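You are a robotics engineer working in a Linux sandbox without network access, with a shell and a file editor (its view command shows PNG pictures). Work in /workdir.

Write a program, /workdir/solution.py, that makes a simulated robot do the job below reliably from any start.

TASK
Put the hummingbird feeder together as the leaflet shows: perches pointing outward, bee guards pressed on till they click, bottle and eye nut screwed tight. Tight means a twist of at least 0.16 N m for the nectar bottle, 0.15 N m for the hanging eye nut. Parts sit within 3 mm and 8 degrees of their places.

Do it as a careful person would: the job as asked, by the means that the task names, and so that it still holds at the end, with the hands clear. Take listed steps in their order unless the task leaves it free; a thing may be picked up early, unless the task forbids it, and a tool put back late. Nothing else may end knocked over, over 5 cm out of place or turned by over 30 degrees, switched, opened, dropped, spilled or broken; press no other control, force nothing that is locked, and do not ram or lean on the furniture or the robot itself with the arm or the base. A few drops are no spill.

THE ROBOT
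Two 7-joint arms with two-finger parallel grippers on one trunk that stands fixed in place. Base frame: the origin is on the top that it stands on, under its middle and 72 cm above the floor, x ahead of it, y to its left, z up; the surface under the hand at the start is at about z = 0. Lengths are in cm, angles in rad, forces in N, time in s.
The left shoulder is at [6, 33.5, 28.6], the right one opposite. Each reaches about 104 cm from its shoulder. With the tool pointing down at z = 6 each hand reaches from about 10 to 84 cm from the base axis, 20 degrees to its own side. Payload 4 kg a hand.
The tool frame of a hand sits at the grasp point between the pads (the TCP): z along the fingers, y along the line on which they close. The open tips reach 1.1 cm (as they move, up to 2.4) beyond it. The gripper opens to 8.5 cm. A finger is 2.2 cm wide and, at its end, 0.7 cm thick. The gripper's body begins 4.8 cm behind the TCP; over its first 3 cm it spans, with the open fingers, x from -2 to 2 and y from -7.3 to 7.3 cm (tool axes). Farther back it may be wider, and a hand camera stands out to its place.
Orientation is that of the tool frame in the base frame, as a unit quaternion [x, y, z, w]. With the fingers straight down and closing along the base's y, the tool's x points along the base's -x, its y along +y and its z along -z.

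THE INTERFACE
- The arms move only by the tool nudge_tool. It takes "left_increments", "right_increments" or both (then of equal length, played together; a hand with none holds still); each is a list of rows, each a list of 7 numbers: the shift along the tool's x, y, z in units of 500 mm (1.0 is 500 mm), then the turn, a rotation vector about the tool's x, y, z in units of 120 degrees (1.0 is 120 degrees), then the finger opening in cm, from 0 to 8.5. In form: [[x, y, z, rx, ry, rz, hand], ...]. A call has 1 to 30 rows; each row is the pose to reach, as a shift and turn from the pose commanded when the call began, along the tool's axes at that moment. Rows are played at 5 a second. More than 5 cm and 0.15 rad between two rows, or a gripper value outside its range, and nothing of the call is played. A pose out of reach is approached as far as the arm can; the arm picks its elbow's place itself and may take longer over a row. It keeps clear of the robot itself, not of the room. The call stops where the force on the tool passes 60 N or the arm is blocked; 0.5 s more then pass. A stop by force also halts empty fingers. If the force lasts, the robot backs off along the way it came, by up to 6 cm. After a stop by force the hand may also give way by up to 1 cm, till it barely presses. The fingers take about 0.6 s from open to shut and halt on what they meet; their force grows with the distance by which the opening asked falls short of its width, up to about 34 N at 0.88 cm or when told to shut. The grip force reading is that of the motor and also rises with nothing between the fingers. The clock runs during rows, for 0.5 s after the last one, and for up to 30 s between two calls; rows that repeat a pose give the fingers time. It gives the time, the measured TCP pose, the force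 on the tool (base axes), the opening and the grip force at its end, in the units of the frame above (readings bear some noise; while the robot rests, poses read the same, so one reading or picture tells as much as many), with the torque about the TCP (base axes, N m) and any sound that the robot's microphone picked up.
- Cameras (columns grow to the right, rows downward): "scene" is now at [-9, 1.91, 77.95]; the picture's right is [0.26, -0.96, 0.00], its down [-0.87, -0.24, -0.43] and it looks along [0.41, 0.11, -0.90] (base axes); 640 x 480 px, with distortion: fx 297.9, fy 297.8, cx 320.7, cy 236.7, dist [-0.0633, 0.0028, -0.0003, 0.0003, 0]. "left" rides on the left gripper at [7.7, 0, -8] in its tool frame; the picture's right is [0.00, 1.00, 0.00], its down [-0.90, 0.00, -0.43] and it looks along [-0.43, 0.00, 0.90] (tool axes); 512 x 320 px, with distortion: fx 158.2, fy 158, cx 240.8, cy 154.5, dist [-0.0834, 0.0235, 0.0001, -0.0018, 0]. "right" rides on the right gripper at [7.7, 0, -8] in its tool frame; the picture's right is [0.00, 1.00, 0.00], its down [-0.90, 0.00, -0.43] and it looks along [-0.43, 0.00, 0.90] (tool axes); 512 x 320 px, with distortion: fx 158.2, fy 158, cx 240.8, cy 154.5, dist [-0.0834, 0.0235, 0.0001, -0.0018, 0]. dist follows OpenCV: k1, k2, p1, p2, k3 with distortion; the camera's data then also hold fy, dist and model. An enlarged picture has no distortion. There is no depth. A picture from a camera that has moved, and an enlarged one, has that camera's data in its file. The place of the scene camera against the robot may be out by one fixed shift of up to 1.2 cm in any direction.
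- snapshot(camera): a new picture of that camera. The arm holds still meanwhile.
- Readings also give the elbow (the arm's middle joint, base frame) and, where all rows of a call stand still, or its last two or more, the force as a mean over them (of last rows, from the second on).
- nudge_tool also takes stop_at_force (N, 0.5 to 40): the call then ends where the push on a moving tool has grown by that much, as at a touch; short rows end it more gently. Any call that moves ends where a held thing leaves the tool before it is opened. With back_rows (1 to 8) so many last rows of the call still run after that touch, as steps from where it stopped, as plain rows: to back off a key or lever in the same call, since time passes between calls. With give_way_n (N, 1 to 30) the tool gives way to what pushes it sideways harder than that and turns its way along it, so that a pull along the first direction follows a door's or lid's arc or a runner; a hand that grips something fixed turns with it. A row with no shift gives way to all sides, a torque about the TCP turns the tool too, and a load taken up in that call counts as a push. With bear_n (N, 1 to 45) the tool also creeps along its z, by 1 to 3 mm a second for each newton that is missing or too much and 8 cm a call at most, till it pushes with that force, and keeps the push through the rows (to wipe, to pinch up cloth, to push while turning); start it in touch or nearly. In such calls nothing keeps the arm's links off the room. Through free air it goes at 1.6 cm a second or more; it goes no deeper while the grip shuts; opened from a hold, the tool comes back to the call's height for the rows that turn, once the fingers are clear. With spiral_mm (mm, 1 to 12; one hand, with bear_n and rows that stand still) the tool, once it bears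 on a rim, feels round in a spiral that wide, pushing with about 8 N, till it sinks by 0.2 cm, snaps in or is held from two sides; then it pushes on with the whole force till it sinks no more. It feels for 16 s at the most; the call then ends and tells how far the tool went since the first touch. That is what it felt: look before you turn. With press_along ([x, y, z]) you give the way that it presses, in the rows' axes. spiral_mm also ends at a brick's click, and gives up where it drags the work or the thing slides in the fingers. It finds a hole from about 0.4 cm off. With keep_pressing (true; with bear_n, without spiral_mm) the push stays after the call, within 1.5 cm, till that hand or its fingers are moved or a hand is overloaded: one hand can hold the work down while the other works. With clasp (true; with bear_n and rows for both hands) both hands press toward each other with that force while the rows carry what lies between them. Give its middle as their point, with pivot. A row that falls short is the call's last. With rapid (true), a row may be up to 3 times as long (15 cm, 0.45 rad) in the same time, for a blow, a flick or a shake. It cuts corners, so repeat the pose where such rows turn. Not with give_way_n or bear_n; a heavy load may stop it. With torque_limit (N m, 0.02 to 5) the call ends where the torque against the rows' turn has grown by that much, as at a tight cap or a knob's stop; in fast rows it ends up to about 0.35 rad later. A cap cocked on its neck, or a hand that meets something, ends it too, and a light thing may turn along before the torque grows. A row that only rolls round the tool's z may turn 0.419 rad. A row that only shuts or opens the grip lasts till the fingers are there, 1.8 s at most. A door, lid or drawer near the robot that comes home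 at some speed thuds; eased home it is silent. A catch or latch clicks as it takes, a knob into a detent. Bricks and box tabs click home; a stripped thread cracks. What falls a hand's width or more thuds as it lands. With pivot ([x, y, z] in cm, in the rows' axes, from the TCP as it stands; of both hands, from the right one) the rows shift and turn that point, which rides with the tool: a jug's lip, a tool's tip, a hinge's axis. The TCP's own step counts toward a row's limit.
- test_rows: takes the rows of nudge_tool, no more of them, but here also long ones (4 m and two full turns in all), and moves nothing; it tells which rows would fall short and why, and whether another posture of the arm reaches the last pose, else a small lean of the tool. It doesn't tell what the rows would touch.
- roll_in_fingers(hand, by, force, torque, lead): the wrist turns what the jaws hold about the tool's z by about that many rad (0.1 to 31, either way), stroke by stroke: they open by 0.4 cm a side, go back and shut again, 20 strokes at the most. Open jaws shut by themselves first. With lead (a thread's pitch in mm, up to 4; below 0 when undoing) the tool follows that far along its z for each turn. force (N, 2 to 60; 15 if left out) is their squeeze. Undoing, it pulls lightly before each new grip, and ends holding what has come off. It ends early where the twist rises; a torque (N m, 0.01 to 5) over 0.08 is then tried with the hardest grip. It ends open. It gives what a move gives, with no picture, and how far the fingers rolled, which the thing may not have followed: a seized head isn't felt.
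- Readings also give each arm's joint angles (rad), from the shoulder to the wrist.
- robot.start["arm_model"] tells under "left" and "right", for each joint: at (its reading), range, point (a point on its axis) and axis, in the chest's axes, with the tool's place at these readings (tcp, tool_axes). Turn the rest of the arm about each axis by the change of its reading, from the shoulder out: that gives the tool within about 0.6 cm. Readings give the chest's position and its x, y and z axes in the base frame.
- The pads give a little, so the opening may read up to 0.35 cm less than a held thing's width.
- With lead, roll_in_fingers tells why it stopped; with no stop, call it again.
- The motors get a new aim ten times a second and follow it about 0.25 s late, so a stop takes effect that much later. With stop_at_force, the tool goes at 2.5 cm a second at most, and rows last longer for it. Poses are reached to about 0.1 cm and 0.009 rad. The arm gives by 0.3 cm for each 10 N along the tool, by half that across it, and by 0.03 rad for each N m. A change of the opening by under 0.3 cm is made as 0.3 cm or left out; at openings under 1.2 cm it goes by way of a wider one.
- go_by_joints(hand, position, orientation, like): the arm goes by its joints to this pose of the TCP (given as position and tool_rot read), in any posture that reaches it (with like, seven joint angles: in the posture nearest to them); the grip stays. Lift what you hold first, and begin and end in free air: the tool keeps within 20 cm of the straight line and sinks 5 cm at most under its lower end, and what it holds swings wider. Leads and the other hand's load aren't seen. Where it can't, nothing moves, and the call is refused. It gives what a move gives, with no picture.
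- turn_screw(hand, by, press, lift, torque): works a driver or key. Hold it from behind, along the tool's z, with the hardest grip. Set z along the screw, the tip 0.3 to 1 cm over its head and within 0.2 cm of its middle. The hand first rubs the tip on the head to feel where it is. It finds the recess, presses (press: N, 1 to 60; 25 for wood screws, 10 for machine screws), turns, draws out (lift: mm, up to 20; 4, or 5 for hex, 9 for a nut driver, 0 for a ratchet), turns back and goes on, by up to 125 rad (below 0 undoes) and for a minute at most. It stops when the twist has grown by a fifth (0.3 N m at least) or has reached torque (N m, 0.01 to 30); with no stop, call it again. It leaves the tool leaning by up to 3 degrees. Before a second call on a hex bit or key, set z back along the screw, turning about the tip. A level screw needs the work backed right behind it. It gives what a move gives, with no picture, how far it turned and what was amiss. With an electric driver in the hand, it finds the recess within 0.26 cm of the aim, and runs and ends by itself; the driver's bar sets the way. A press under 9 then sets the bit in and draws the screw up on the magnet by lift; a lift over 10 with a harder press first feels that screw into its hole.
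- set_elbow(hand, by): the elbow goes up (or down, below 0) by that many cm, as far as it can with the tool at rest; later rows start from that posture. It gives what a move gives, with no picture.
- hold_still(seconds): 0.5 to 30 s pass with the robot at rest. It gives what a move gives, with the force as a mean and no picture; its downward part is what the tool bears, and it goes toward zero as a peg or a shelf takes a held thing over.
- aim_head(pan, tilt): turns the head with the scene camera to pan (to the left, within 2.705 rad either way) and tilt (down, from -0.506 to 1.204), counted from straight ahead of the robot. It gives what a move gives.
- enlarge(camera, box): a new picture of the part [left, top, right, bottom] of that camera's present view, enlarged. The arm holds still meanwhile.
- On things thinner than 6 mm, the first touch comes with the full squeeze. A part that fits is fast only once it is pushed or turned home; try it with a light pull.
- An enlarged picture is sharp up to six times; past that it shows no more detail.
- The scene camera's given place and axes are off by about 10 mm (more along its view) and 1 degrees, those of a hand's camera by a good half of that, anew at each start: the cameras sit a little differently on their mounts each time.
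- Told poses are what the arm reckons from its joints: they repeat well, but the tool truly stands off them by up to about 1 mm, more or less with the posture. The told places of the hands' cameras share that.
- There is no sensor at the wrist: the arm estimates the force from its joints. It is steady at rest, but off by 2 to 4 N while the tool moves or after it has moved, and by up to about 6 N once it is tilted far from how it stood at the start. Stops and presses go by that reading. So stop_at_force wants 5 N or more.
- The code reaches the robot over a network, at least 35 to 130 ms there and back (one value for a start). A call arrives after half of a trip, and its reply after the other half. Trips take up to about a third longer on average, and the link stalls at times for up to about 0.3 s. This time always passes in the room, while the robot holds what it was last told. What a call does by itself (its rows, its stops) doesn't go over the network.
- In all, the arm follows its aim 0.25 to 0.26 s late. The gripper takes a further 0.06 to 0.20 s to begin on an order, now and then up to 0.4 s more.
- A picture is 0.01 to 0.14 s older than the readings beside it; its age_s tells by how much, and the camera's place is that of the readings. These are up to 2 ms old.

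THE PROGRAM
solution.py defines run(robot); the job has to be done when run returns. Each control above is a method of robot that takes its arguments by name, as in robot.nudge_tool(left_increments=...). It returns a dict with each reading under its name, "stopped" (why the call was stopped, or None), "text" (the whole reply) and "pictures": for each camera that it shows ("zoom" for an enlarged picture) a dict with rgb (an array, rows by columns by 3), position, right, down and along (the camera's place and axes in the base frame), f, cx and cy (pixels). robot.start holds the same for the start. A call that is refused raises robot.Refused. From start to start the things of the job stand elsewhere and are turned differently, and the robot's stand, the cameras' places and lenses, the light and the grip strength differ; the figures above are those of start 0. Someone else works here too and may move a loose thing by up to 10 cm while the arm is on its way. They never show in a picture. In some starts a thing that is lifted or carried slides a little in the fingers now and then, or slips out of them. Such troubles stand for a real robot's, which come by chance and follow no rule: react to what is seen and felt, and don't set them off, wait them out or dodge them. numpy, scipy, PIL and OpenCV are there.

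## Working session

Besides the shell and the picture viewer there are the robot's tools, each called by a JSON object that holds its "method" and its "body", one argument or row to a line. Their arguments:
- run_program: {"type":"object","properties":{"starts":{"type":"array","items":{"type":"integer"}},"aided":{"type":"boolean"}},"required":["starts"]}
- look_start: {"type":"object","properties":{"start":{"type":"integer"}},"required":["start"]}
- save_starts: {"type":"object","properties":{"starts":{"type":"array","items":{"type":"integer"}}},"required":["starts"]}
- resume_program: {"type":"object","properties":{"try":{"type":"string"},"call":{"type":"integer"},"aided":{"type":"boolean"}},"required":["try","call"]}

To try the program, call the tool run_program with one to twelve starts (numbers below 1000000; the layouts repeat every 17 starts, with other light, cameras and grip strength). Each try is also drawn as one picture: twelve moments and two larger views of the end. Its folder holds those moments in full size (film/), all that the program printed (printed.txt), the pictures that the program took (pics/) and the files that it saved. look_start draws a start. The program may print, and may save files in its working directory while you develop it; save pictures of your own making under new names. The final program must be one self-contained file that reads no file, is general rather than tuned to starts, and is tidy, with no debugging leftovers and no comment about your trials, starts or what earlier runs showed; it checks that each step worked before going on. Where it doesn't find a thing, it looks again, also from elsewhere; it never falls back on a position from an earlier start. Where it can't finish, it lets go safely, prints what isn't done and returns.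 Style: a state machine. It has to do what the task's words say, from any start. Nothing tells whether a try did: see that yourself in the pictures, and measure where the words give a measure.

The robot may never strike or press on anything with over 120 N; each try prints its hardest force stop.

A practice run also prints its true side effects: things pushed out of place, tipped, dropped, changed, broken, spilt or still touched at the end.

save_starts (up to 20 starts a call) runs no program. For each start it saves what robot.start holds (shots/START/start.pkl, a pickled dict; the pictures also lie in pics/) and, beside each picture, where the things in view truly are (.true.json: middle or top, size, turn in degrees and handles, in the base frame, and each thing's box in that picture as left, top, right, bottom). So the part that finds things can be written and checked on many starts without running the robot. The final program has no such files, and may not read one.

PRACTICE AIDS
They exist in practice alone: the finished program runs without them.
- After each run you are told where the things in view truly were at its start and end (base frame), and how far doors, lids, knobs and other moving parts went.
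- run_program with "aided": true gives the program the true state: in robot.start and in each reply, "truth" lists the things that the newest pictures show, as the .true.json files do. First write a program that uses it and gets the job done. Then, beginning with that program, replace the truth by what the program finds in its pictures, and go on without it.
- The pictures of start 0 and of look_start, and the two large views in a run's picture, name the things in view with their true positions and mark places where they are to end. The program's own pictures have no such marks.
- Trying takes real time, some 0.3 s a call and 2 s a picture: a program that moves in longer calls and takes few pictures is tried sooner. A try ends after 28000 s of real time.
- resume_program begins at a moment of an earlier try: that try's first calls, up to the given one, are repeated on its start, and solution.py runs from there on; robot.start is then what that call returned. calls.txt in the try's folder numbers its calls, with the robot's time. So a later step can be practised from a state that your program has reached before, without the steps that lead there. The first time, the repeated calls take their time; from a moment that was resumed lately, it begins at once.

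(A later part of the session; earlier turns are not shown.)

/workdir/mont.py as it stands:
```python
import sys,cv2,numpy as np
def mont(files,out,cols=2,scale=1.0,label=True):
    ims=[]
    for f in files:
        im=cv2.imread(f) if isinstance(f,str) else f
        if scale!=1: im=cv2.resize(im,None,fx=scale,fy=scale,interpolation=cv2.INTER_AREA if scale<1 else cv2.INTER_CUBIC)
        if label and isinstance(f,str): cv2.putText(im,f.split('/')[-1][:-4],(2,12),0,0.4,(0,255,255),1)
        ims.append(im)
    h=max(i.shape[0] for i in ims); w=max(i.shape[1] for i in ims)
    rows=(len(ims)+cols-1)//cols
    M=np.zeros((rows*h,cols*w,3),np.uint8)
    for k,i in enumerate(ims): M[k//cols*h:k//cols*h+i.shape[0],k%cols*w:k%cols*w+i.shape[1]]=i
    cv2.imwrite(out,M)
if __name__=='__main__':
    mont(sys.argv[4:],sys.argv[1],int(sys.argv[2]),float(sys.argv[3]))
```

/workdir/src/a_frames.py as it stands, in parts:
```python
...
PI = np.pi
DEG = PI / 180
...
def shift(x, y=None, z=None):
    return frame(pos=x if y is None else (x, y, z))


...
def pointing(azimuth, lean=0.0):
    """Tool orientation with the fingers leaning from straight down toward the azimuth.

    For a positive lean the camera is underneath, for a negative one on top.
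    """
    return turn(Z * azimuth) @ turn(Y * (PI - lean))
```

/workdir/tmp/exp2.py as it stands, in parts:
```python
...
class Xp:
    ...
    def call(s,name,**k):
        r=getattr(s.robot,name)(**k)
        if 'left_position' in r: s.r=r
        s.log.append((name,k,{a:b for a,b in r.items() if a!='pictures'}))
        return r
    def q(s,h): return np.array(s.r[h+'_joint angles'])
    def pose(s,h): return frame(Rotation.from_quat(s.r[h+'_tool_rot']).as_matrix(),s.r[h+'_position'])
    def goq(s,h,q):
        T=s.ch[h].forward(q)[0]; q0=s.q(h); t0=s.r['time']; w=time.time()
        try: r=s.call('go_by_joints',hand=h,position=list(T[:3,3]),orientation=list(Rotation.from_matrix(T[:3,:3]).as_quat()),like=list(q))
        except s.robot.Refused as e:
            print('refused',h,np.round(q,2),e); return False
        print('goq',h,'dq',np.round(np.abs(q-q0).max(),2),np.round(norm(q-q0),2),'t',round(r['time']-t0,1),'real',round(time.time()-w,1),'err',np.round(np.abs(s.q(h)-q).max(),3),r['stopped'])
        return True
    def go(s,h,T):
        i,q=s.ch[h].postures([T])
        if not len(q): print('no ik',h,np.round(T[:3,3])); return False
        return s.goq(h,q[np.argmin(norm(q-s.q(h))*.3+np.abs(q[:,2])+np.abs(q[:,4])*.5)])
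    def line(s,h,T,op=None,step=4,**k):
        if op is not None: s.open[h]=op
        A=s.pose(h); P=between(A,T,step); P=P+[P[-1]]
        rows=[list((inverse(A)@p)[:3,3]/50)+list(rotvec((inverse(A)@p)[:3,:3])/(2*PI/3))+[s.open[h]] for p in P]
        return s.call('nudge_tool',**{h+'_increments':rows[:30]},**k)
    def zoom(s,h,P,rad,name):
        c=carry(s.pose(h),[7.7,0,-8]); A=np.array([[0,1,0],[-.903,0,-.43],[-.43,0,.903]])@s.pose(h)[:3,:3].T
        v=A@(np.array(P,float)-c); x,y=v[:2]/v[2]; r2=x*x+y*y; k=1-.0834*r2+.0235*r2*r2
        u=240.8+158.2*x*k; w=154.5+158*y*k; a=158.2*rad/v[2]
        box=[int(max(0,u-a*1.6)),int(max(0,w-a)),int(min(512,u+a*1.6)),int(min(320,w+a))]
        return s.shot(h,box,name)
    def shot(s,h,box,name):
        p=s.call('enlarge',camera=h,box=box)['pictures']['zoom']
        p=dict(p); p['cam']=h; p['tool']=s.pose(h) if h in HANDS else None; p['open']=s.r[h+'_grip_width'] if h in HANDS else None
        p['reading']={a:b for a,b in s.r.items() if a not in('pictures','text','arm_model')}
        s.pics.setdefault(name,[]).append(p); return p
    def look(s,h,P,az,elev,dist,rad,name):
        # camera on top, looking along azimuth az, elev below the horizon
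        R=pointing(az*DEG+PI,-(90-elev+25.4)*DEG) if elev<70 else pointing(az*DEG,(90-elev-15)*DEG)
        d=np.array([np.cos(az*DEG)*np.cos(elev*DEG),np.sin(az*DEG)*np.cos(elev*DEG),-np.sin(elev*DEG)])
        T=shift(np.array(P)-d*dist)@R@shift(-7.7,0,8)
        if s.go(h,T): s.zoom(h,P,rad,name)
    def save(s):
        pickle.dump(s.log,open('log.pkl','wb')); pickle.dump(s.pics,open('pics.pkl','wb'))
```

View /workdir/tmp/a.png

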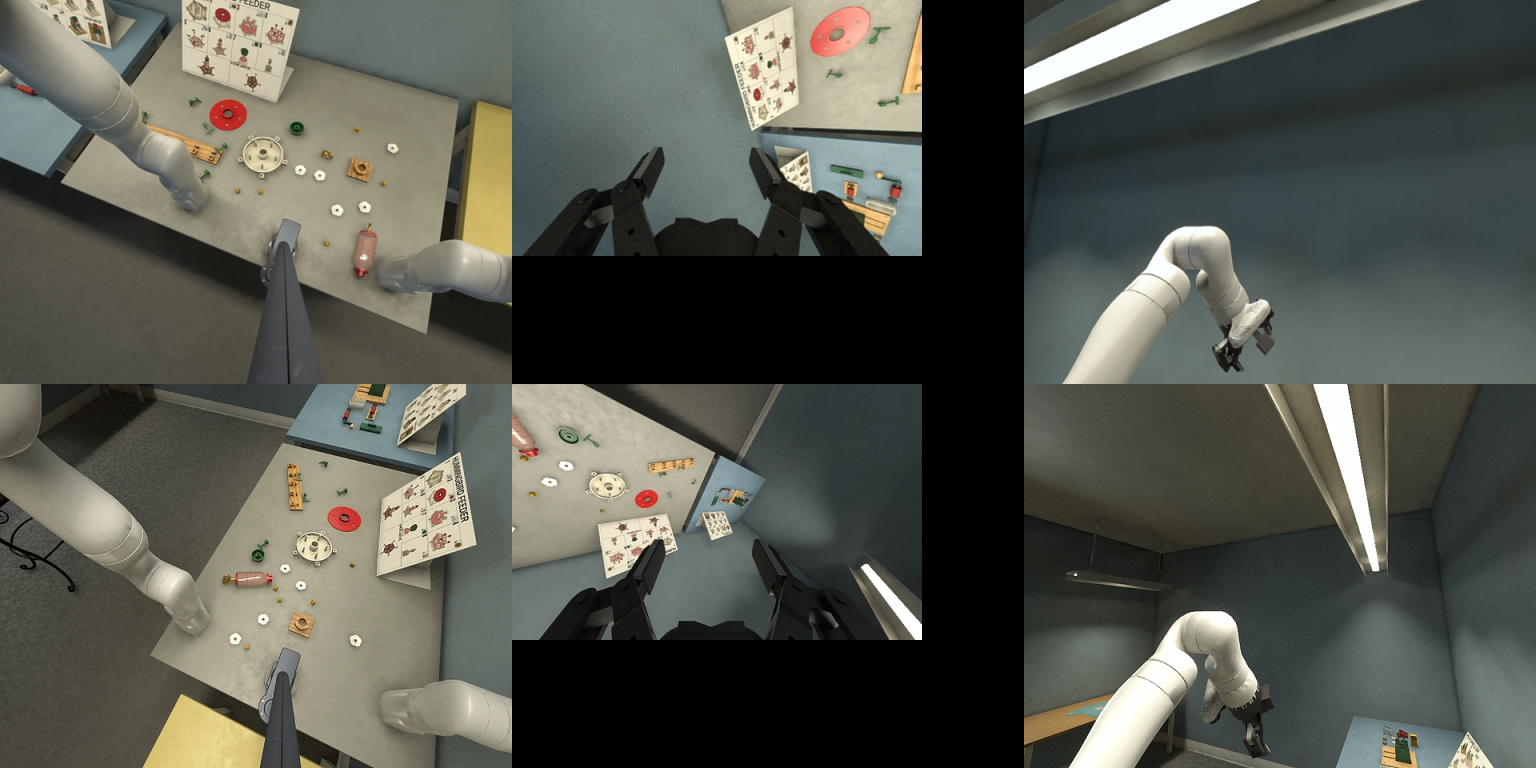

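```bash
cd /workdir; cat src/a_frames.py src/d_kin.py tmp/exp2.py > solution.py; cat >> solution.py <<'E'
import io,contextlib
def run(robot):
    with open('out.txt','w') as f, contextlib.redirect_stdout(f): run2(robot)
def run2(robot):
    x=Xp(robot)
    def park(h): x.goq(h,np.array([0,-0.1,0,1.0,0,1.5,x.q(h)[6]]))
    B=[28.5,16.4,2]
    park('right')
    h='left'
    for az,el,d in [(0,85,24),(70,85,24),(150,85,24),(225,85,24)]: x.look(h,B,az,el,d,10,'basin')
    x.look(h,[40.5,36,.7],180,85,22,8.5,'cover'); x.look(h,[40.5,36,.7],90,85,22,8.5,'cover');x.look(h,[40.5,36,.7],200,60,26,8.5,'cover')
    x.look(h,[31.9,40.6,.8],180,85,19,3.2,'perchA');
    x.look(h,[27.3,65.2,.8],180,85,19,3.2,'perchB'); x.look(h,[27.3,65.2,.8],270,60,22,3.2,'perchB'); x.look(h,[27.3,65.2,.8],270,85,19,3.2,'perchB')
    x.look(h,[23,48,1],225,85,28,14,'rack'); x.look(h,[23,48,1],180,55,30,14,'rack'); x.look(h,[23,48,1],180,55,30,14,'rack')
    x.look(h,[23,48,1],150,85,28,14,'rack');
    x.look(h,[27.3,65.2,.8],90,85,19,3.2,'perchB');x.look(h,[27.3,65.2,.8],180,55,24,3.2,'perchB')
    x.go(h,shift(40,33,35)@pointing(PI,0)); park(h)
    h='right'
    for az,el,d in [(0,85,24),(120,85,24),(200,85,24)]: x.look(h,B,az,el,d,10,'basin')
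    x.look(h,B,85,45,30,10,'basin'); x.zoom(h,[28.5,8.2,1.5],2,'basin'); x.zoom(h,[28.5,11.8,3],2,'basin'); x.zoom(h,[28.5,16.4,3],3,'basin')
    x.look(h,[28.5,8.2,2],240,88,20,1.5,'basin'); x.look(h,[28.5,16.4,3],240,88,20,2.5,'basin')
    x.look(h,[43.2,9.5,1],200,85,19,3.2,'moat'); x.look(h,[43.2,9.5,1],70,45,30,3.2,'moat')
    x.zoom(h,[55,23,6],6,'leaf')
    x.look(h,[43.2,9.5,1],120,85,19,3.2,'moat')
    for n,P,r in [('flower',[28.4,-3.7,.5],2.2),('nut',[36.3,-4.4,1],2.6)]:
        x.look(h,P,200,85,19,r,n); x.look(h,P,60,45,30,r,n); x.look(h,P,120,45,30,r,n)
    x.look(h,[36.3,-4.4,1],280,85,19,2.6,'nut')
    x.look(h,[33,-15.5,1],200,85,22,5.5,'stand'); x.look(h,[33,-15.5,1],170,50,28,5.5,'stand')
    x.look(h,[51,-13,.8],200,85,19,2,'guard');x.look(h,[51,-13,.8],120,85,19,2,'guard')
    x.look(h,[12,-22,2.5],180,45,36,9,'bottle'); x.look(h,[12,-22,2.5],200,45,36,9,'bottle')
    x.look(h,[15.5,12.9,.8],110,45,30,1.5,'guard2'); x.look(h,[15.5,12.9,.8],150,85,19,1.5,'guard2')
    x.go(h,shift(30,-10,30)@pointing(-PI/6,-60*DEG)); x.shot(h,[0,0,512,320],'mast')
    x.go(h,shift(-5,-22,55)@pointing(-PI/2,-60*DEG)); x.shot(h,[0,0,512,320],'mast')
    x.go(h,shift(-15,-25,15)@pointing(-PI*.6,-50*DEG)); x.shot(h,[0,0,512,320],'mast')
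    park(h)
    h='left'
    for az,el,d in [(-90,85,24),(-150,85,24),(-80,50,32)]: x.look(h,[11,-22,2.5],az,el,d,9,'bottle')
    x.look(h,[0,0,2],-80,50,40,20,'mast')
    x.go(h,shift(40,15,35)@pointing(PI,0))
    # gripper seen by the scene camera
    x.call('aim_head',pan=0.2,tilt=0.7)
    for az in (PI,PI/2):
        x.go(h,shift(42,12,35)@pointing(az,-25*DEG if az==PI else 0))
        for op in (8.5,4,0):
            x.line(h,x.pose(h),op=op); x.line(h,x.pose(h),op=op)
            x.shot('scene',[220,130,420,330],'grip'); x.shot(h,[140,130,340,290],'fingers')
    # table touches
    h='right'
    x.go(h,shift(42,-33,12)@pointing(PI,0))
    for op in (0,2,4,6,8.5):
        x.line(h,shift(42,-33,3.0)@pointing(PI,0),op=op)
        r=x.line(h,shift(42,-33,0.7)@pointing(PI,0),step=0.08,stop_at_force=8)
        print(op,r['right_position'],r['right_contact_force'],r['right_grip_width'],r['stopped'])
    print(r['text'])
    x.save()
E
```

```text
(no output)
```

{"method": "run_program", "body": {
  "starts": [17]
}}

```text
start 17: the program crashed; ended at 139 s after 47 calls; force stops 0; side effects: none; picture: runs/006_start17/film.png
truly, at the start (base frame, cm): feeder basin middle [28.5, 16.4, 2.0], turned -90.0 degrees; basin cover middle [40.5, 36.0, 0.7], turned 55.0 degrees; feeder flower middle [22.9, -20.4, 0.5], turned 104.0 degrees; feeder perch middle [27.3, 65.2, 0.7], turned -171.0 degrees; feeder flower middle [28.4, -3.7, 0.5], turned 117.0 degrees; feeder perch middle [25.6, 31.6, 1.2], turned 154.0 degrees; feeder flower middle [27.9, 2.9, 0.5], turned -122.0 degrees; feeder perch middle [40.7, 50.5, 0.7], turned -23.0 degrees; feeder flower middle [18.6, -12.7, 0.5], turned -122.0 degrees; feeder perch middle [31.9, 40.6,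 0.7], turned -117.0 degrees; feeder flower middle [48.1, -24.6, 0.5], turned 75.0 degrees; feeder perch middle [14.0, 32.9, 0.7], turned 151.0 degrees; ant moat middle [43.2, 9.5, 1.1], turned 62.0 degrees; bee guard middle [13.0, 20.1, 0.8], turned -147.0 degrees; bee guard middle [7.2, -12.5, 0.8], turned 1.0 degrees; bee guard middle [15.5, 12.9, 0.8], turned 177.0 degrees
truly, at the end (base frame, cm): feeder basin middle [28.5, 16.4, 2.0], turned -90.0 degrees; basin cover middle [40.5, 36.0, 0.7], turned 55.0 degrees; feeder flower middle [22.9, -20.4, 0.5], turned 104.0 degrees; feeder perch middle [27.3, 65.2, 0.7], turned -171.0 degrees; feeder flower middle [28.4, -3.7, 0.5], turned 117.0 degrees; feeder perch middle [25.6, 31.6, 1.2], turned 154.0 degrees; feeder flower middle [27.9, 2.9, 0.5], turned -122.0 degrees; feeder perch middle [40.7, 50.5, 0.7], turned -23.0 degrees; feeder flower middle [18.6, -12.7, 0.5], turned -122.0 degrees; feeder perch middle [31.9, 40.6, 0.7], turned -117.0 degrees; feeder flower middle [48.1, -24.6, 0.5], turned 75.0 degrees; feeder perch middle [14.0, 32.9, 0.7], turned 151.0 degrees; ant moat middle [43.2, 9.5, 1.1], turned 62.0 degrees; bee guard middle [13.0, 20.1, 0.8], turned -147.0 degrees; bee guard middle [7.2, -12.5, 0.8], turned 1.0 degrees; bee guard middle [15.5, 12.9, 0.8], turned 177.0 degrees
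Traceback (most recent call last):
  File "solution.py", line 261, in run
    with open('out.txt','w') as f, contextlib.redirect_stdout(f): run2(robot)
                                                                  ~~~~^^^^^^^
  File "solution.py", line 281, in run2
    x.zoom(h,[55,23,6],6,'leaf')
    ~~~~~~^^^^^^^^^^^^^^^^^^^^^^
  File "solution.py", line 245, in zoom
    return s.shot(h,box,name)
           ~~~~~~^^^^^^^^^^^^
  File "solution.py", line 247, in shot
    p=s.call('enlarge',camera=h,box=box)['pictures']['zoom']
      ~~~~~~^^^^^^^^^^^^^^^^^^^^^^^^^^^^
  File "solution.py", line 218, in call
    r=getattr(s.robot,name)(**k)
Refused: -42 is not a number from 0 to 320
```

```bash
cd /workdir; grep -v "^goq" runs/006*/out.txt | cut -c1-200 | head -40; grep "^goq" runs/006*/out.txt | awk '{printf "%s/%s ", $4,$7}'; python3 - <<'E'
import pickle
from mont import mont
p=pickle.load(open('runs/006_start17/pics.pkl','rb'))
print({k:len(v) for k,v in p.items()})
g=lambda *ns:[a['rgb'][:,:,::-1].copy() for n in ns for a in p.get(n,[])]
mont(g('basin')[7:]+g('moat','flower'),'tmp/a.png',3)
mont(g('perchA','perchB','nut','guard2'),'tmp/b.png',3)
mont(g('bottle','mast','stand','rack'),'tmp/c.png',4,0.75)
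E
```

```text
no ik left [51. 40. 12.]
no ik left [27. 41. 11.]
no ik left [27. 74.  9.]
no ik right [27.  0. 13.]
no ik right [38. -6. 12.]
0.72/2.9 0.92/3.1 0.91/3.6 2.03/6.8 1.75/5.9 2.1/7.0 1.91/6.4 0.85/3.2 2.52/8.2 1.26/4.6 3.15/10.0 0.03/0.9 4.72/14.6 0.94/3.6 5.41/16.4 2.64/8.6 0.65/2.4 0.99/3.3 4.53/13.9 1.3/4.7 1.01/4.3 0.25/1.5 0.55/2.6 Traceback (most recent call last):
  File "<stdin>", line 3, in <module>
FileNotFoundError: [Errno 2] No such file or directory: 'runs/006_start17/pics.pkl'
```

```bash
cd /workdir; python3 - <<'E'
s=open('solution.py').read()
s=s.replace("        p=s.call('enlarge',camera=h,box=box)['pictures']['zoom']","        try: p=s.call('enlarge',camera=h,box=box)['pictures']['zoom']\n        except s.robot.Refused as e: print(name,e); return")
a=s.index("    park('right')\n"); b=s.index("    x.look(h,[43.2,9.5,1],120")
s=s[:a]+"    park('left'); h='right'\n    x.look(h,B,85,55,32,10,'basin'); x.zoom(h,[28.5,8.2,1.5],2,'basin'); x.zoom(h,[28.5,11.8,3],2,'basin'); x.zoom(h,[28.5,16.4,3],3,'basin')\n    x.look(h,[43.2,9.5,1],50,50,30,3.2,'moat');x.zoom(h,[55,23,6],6,'leaf')\n"+s[b:]
s=s.replace("x.look(h,P,60,45,30,r,n); x.look(h,P,120,45,30,r,n)","x.look(h,P,55,40,24,r,n); x.look(h,P,110,40,24,r,n)")
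open('solution.py','w').write(s)
t=open('tmp/exp2.py').read()
t=t.replace("        p=s.call('enlarge',camera=h,box=box)['pictures']['zoom']","        try: p=s.call('enlarge',camera=h,box=box)['pictures']['zoom']\n        except s.robot.Refused as e: print(name,e); return")
open('tmp/exp2.py','w').write(t)
E
cat runs/006*/calls.txt | tr '\n' ';' | cut -c1-1500; ls runs/006*/pics/*.png | xargs -n1 basename | tr '\n' ' '
```

```text
1 2.9 s go_by_joints;2 6.0 s go_by_joints;3 6.2 s enlarge;4 9.6 s go_by_joints;5 9.8 s enlarge;6 16.4 s go_by_joints;7 16.5 s enlarge;8 22.3 s go_by_joints;9 22.4 s enlarge;10 29.3 s go_by_joints;11 29.4 s enlarge;12 35.7 s go_by_joints;13 35.9 s enlarge;14 38.9 s go_by_joints;15 39.0 s enlarge;16 47.1 s go_by_joints;17 47.2 s enlarge;18 51.7 s go_by_joints;19 51.8 s enlarge;20 61.7 s go_by_joints;21 61.8 s enlarge;22 62.6 s go_by_joints;23 62.8 s enlarge;24 77.2 s go_by_joints;25 77.3 s enlarge;26 80.8 s go_by_joints;27 80.9 s enlarge;28 97.2 s go_by_joints;29 97.3 s enlarge;30 105.8 s go_by_joints;31 108.2 s go_by_joints;32 111.5 s go_by_joints;33 111.6 s enlarge;34 125.4 s go_by_joints;35 125.6 s enlarge;36 130.1 s go_by_joints;37 130.3 s enlarge;38 130.4 s enlarge;39 130.6 s enlarge;40 130.7 s enlarge;41 134.4 s go_by_joints;42 134.5 s enlarge;43 135.9 s go_by_joints;44 136.1 s enlarge;45 138.5 s go_by_joints;46 138.6 s enlarge;
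000_left.png 000_right.png 000_scene.png 004_zoom.png 006_zoom.png 009_zoom.png 012_zoom.png 015_zoom.png 018_zoom.png 020_zoom.png 023_zoom.png 025_zoom.png 028_zoom.png 030_zoom.png 033_zoom.png 035_zoom.png 038_zoom.png 044_zoom.png 047_zoom.png 049_zoom.png 050_zoom.png 051_zoom.png 052_zoom.png 055_zoom.png 057_zoom.png 059_zoom.png 
```

{"method": "run_program", "body": {
  "starts": [17]
}}

```text
start 17: the program ran to its end; ended at 205 s after 77 calls; force stops 0; side effects: feeder stand was pushed out of place; picture: runs/007_start17/film.png
truly, at the start (base frame, cm): feeder basin middle [28.5, 16.4, 2.0], turned -90.0 degrees; basin cover middle [40.5, 36.0, 0.7], turned 55.0 degrees; feeder flower middle [22.9, -20.4, 0.5], turned 104.0 degrees; feeder perch middle [27.3, 65.2, 0.7], turned -171.0 degrees; feeder flower middle [28.4, -3.7, 0.5], turned 117.0 degrees; feeder perch middle [25.6, 31.6, 1.2], turned 154.0 degrees; feeder flower middle [27.9, 2.9, 0.5], turned -122.0 degrees; feeder perch middle [40.7, 50.5, 0.7], turned -23.0 degrees; feeder flower middle [18.6, -12.7, 0.5], turned -122.0 degrees; feeder perch middle [31.9, 40.6, 0.7], turned -117.0 degrees; feeder flower middle [48.1, -24.6, 0.5], turned 75.0 degrees; feeder perch middle [14.0, 32.9, 0.7], turned 151.0 degrees; ant moat middle [43.2, 9.5, 1.1], turned 62.0 degrees; bee guard middle [13.0, 20.1, 0.8], turned -147.0 degrees; bee guard middle [7.2, -12.5, 0.8], turned 1.0 degrees; bee guard middle [15.5, 12.9, 0.8], turned 177.0 degrees
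truly, at the end (base frame, cm): feeder basin middle [28.5, 16.4, 2.0], turned -90.0 degrees; basin cover middle [40.5, 36.0, 0.7], turned 55.0 degrees; feeder flower middle [22.9, -20.4, 0.5], turned 104.0 degrees; feeder perch middle [27.3, 65.2, 0.7], turned -171.0 degrees; feeder flower middle [28.4, -3.7, 0.5], turned 117.0 degrees; feeder perch middle [25.6, 31.6, 1.2], turned 154.0 degrees; feeder flower middle [27.9, 2.9, 0.5], turned -122.0 degrees; feeder perch middle [40.7, 50.5, 0.7], turned -23.0 degrees; feeder flower middle [18.6, -12.7, 0.5], turned -122.0 degrees; feeder perch middle [31.9, 40.6, 0.7], turned -117.0 degrees; feeder flower middle [48.1, -24.6, 0.5], turned 75.0 degrees; feeder perch middle [14.0, 32.9, 0.7], turned 151.0 degrees; ant moat middle [43.2, 9.5, 1.1], turned 62.0 degrees; bee guard middle [13.0, 20.1, 0.8], turned -147.0 degrees; bee guard middle [15.5, 12.9, 0.8], turned 177.0 degrees; bee guard middle [33.5, -24.6, 0.8], turned -41.0 degrees
```

```bash
cd /workdir; grep -v "^goq" runs/007*/out.txt | cut -c1-200 | head -24; python3 - <<'E'
import pickle,glob
from mont import mont
p=pickle.load(open('runs/007_start17/pics.pkl','rb'))
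print({k:len(v) for k,v in p.items()})
g=lambda *ns:[a['rgb'][:,:,::-1].copy() for n in ns for a in p.get(n,[])]
mont(g('basin','moat','flower','guard2','guard'),'tmp/a.png',3)
mont(sorted(glob.glob('runs/006*/pics/*zoom.png'))[4:],'tmp/b.png',4,0.75)
mont(g('bottle','mast','stand','nut'),'tmp/c.png',4,0.75)
E
```

```text
no ik right [27.  1. 18.]
no ik right [33. -2. 14.]
no ik right [ 21. -14.   6.]
no ik right [ 29. -15.   7.]
no ik right [ 47. -18.  12.]
no ik right [ 31. -15.  18.]
refused right [-2.67  0.54 -0.    2.27  0.65  1.12 -2.89] it found no way there; nothing moved
refused left [ 1.22  1.07 -0.9   0.81  0.71  1.68  2.89] it found no way there; nothing moved
refused left [ 1.62  0.8  -0.    1.11  0.15  1.34 -2.19] it found no way there; nothing moved
no ik left [ 8. -6. 17.]
no ik left [-4. 21. 22.]
0 [42.03, -32.99, 2.4] [-0.9, -0.6, 1.9] 0.0 stopped in row 12 (right hand): the force on the tool changed by as much as was asked; the commanded pose now lies on the row's line, as far along as the t
2 [42.0, -33.01, 2.41] [-1.0, -0.3, 1.1] 2.0 stopped in row 12 (right hand): the force on the tool changed by as much as was asked; the commanded pose now lies on the row's line, as far along as the t
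4 [42.05, -32.99, 2.28] [-1.0, -0.2, 2.4] 4.0 stopped in row 13 (right hand): the force on the tool changed by as much as was asked; the commanded pose now lies on the row's line, as far along as the 
6 [41.99, -33.07, 1.89] [-0.4, 0.6, 1.0] 6.0 stopped in row 19 (right hand): the force on the tool changed by as much as was asked; the commanded pose now lies on the row's line, as far along as the t
8.5 [41.99, -32.99, 1.1] [-0.9, -0.5, 3.2] 8.52 stopped in row 29 (right hand): the force on the tool changed by as much as was asked; the commanded pose now lies on the row's line, as far along as th
time: 205.1
left_position: [42.04, 11.99, 34.98]
left_tool_rot: [0.708, -0.706, 0.0, 0.0]
left_contact_force: [0.6, -0.1, 1.3]
left_ft_torque: [0.09, 0.17, 0.1]
left_grip_width: 0.0
left_grasp_force: 24.9
left_joint angles: [0.489, 0.253, -0.049, 1.428, 0.012, 1.463, 1.031]
{'basin': 3, 'leaf': 1, 'moat': 1, 'flower': 2, 'nut': 3, 'stand': 1, 'guard': 2, 'bottle': 1, 'guard2': 2, 'mast': 3, 'grip': 6, 'fingers': 6}
```

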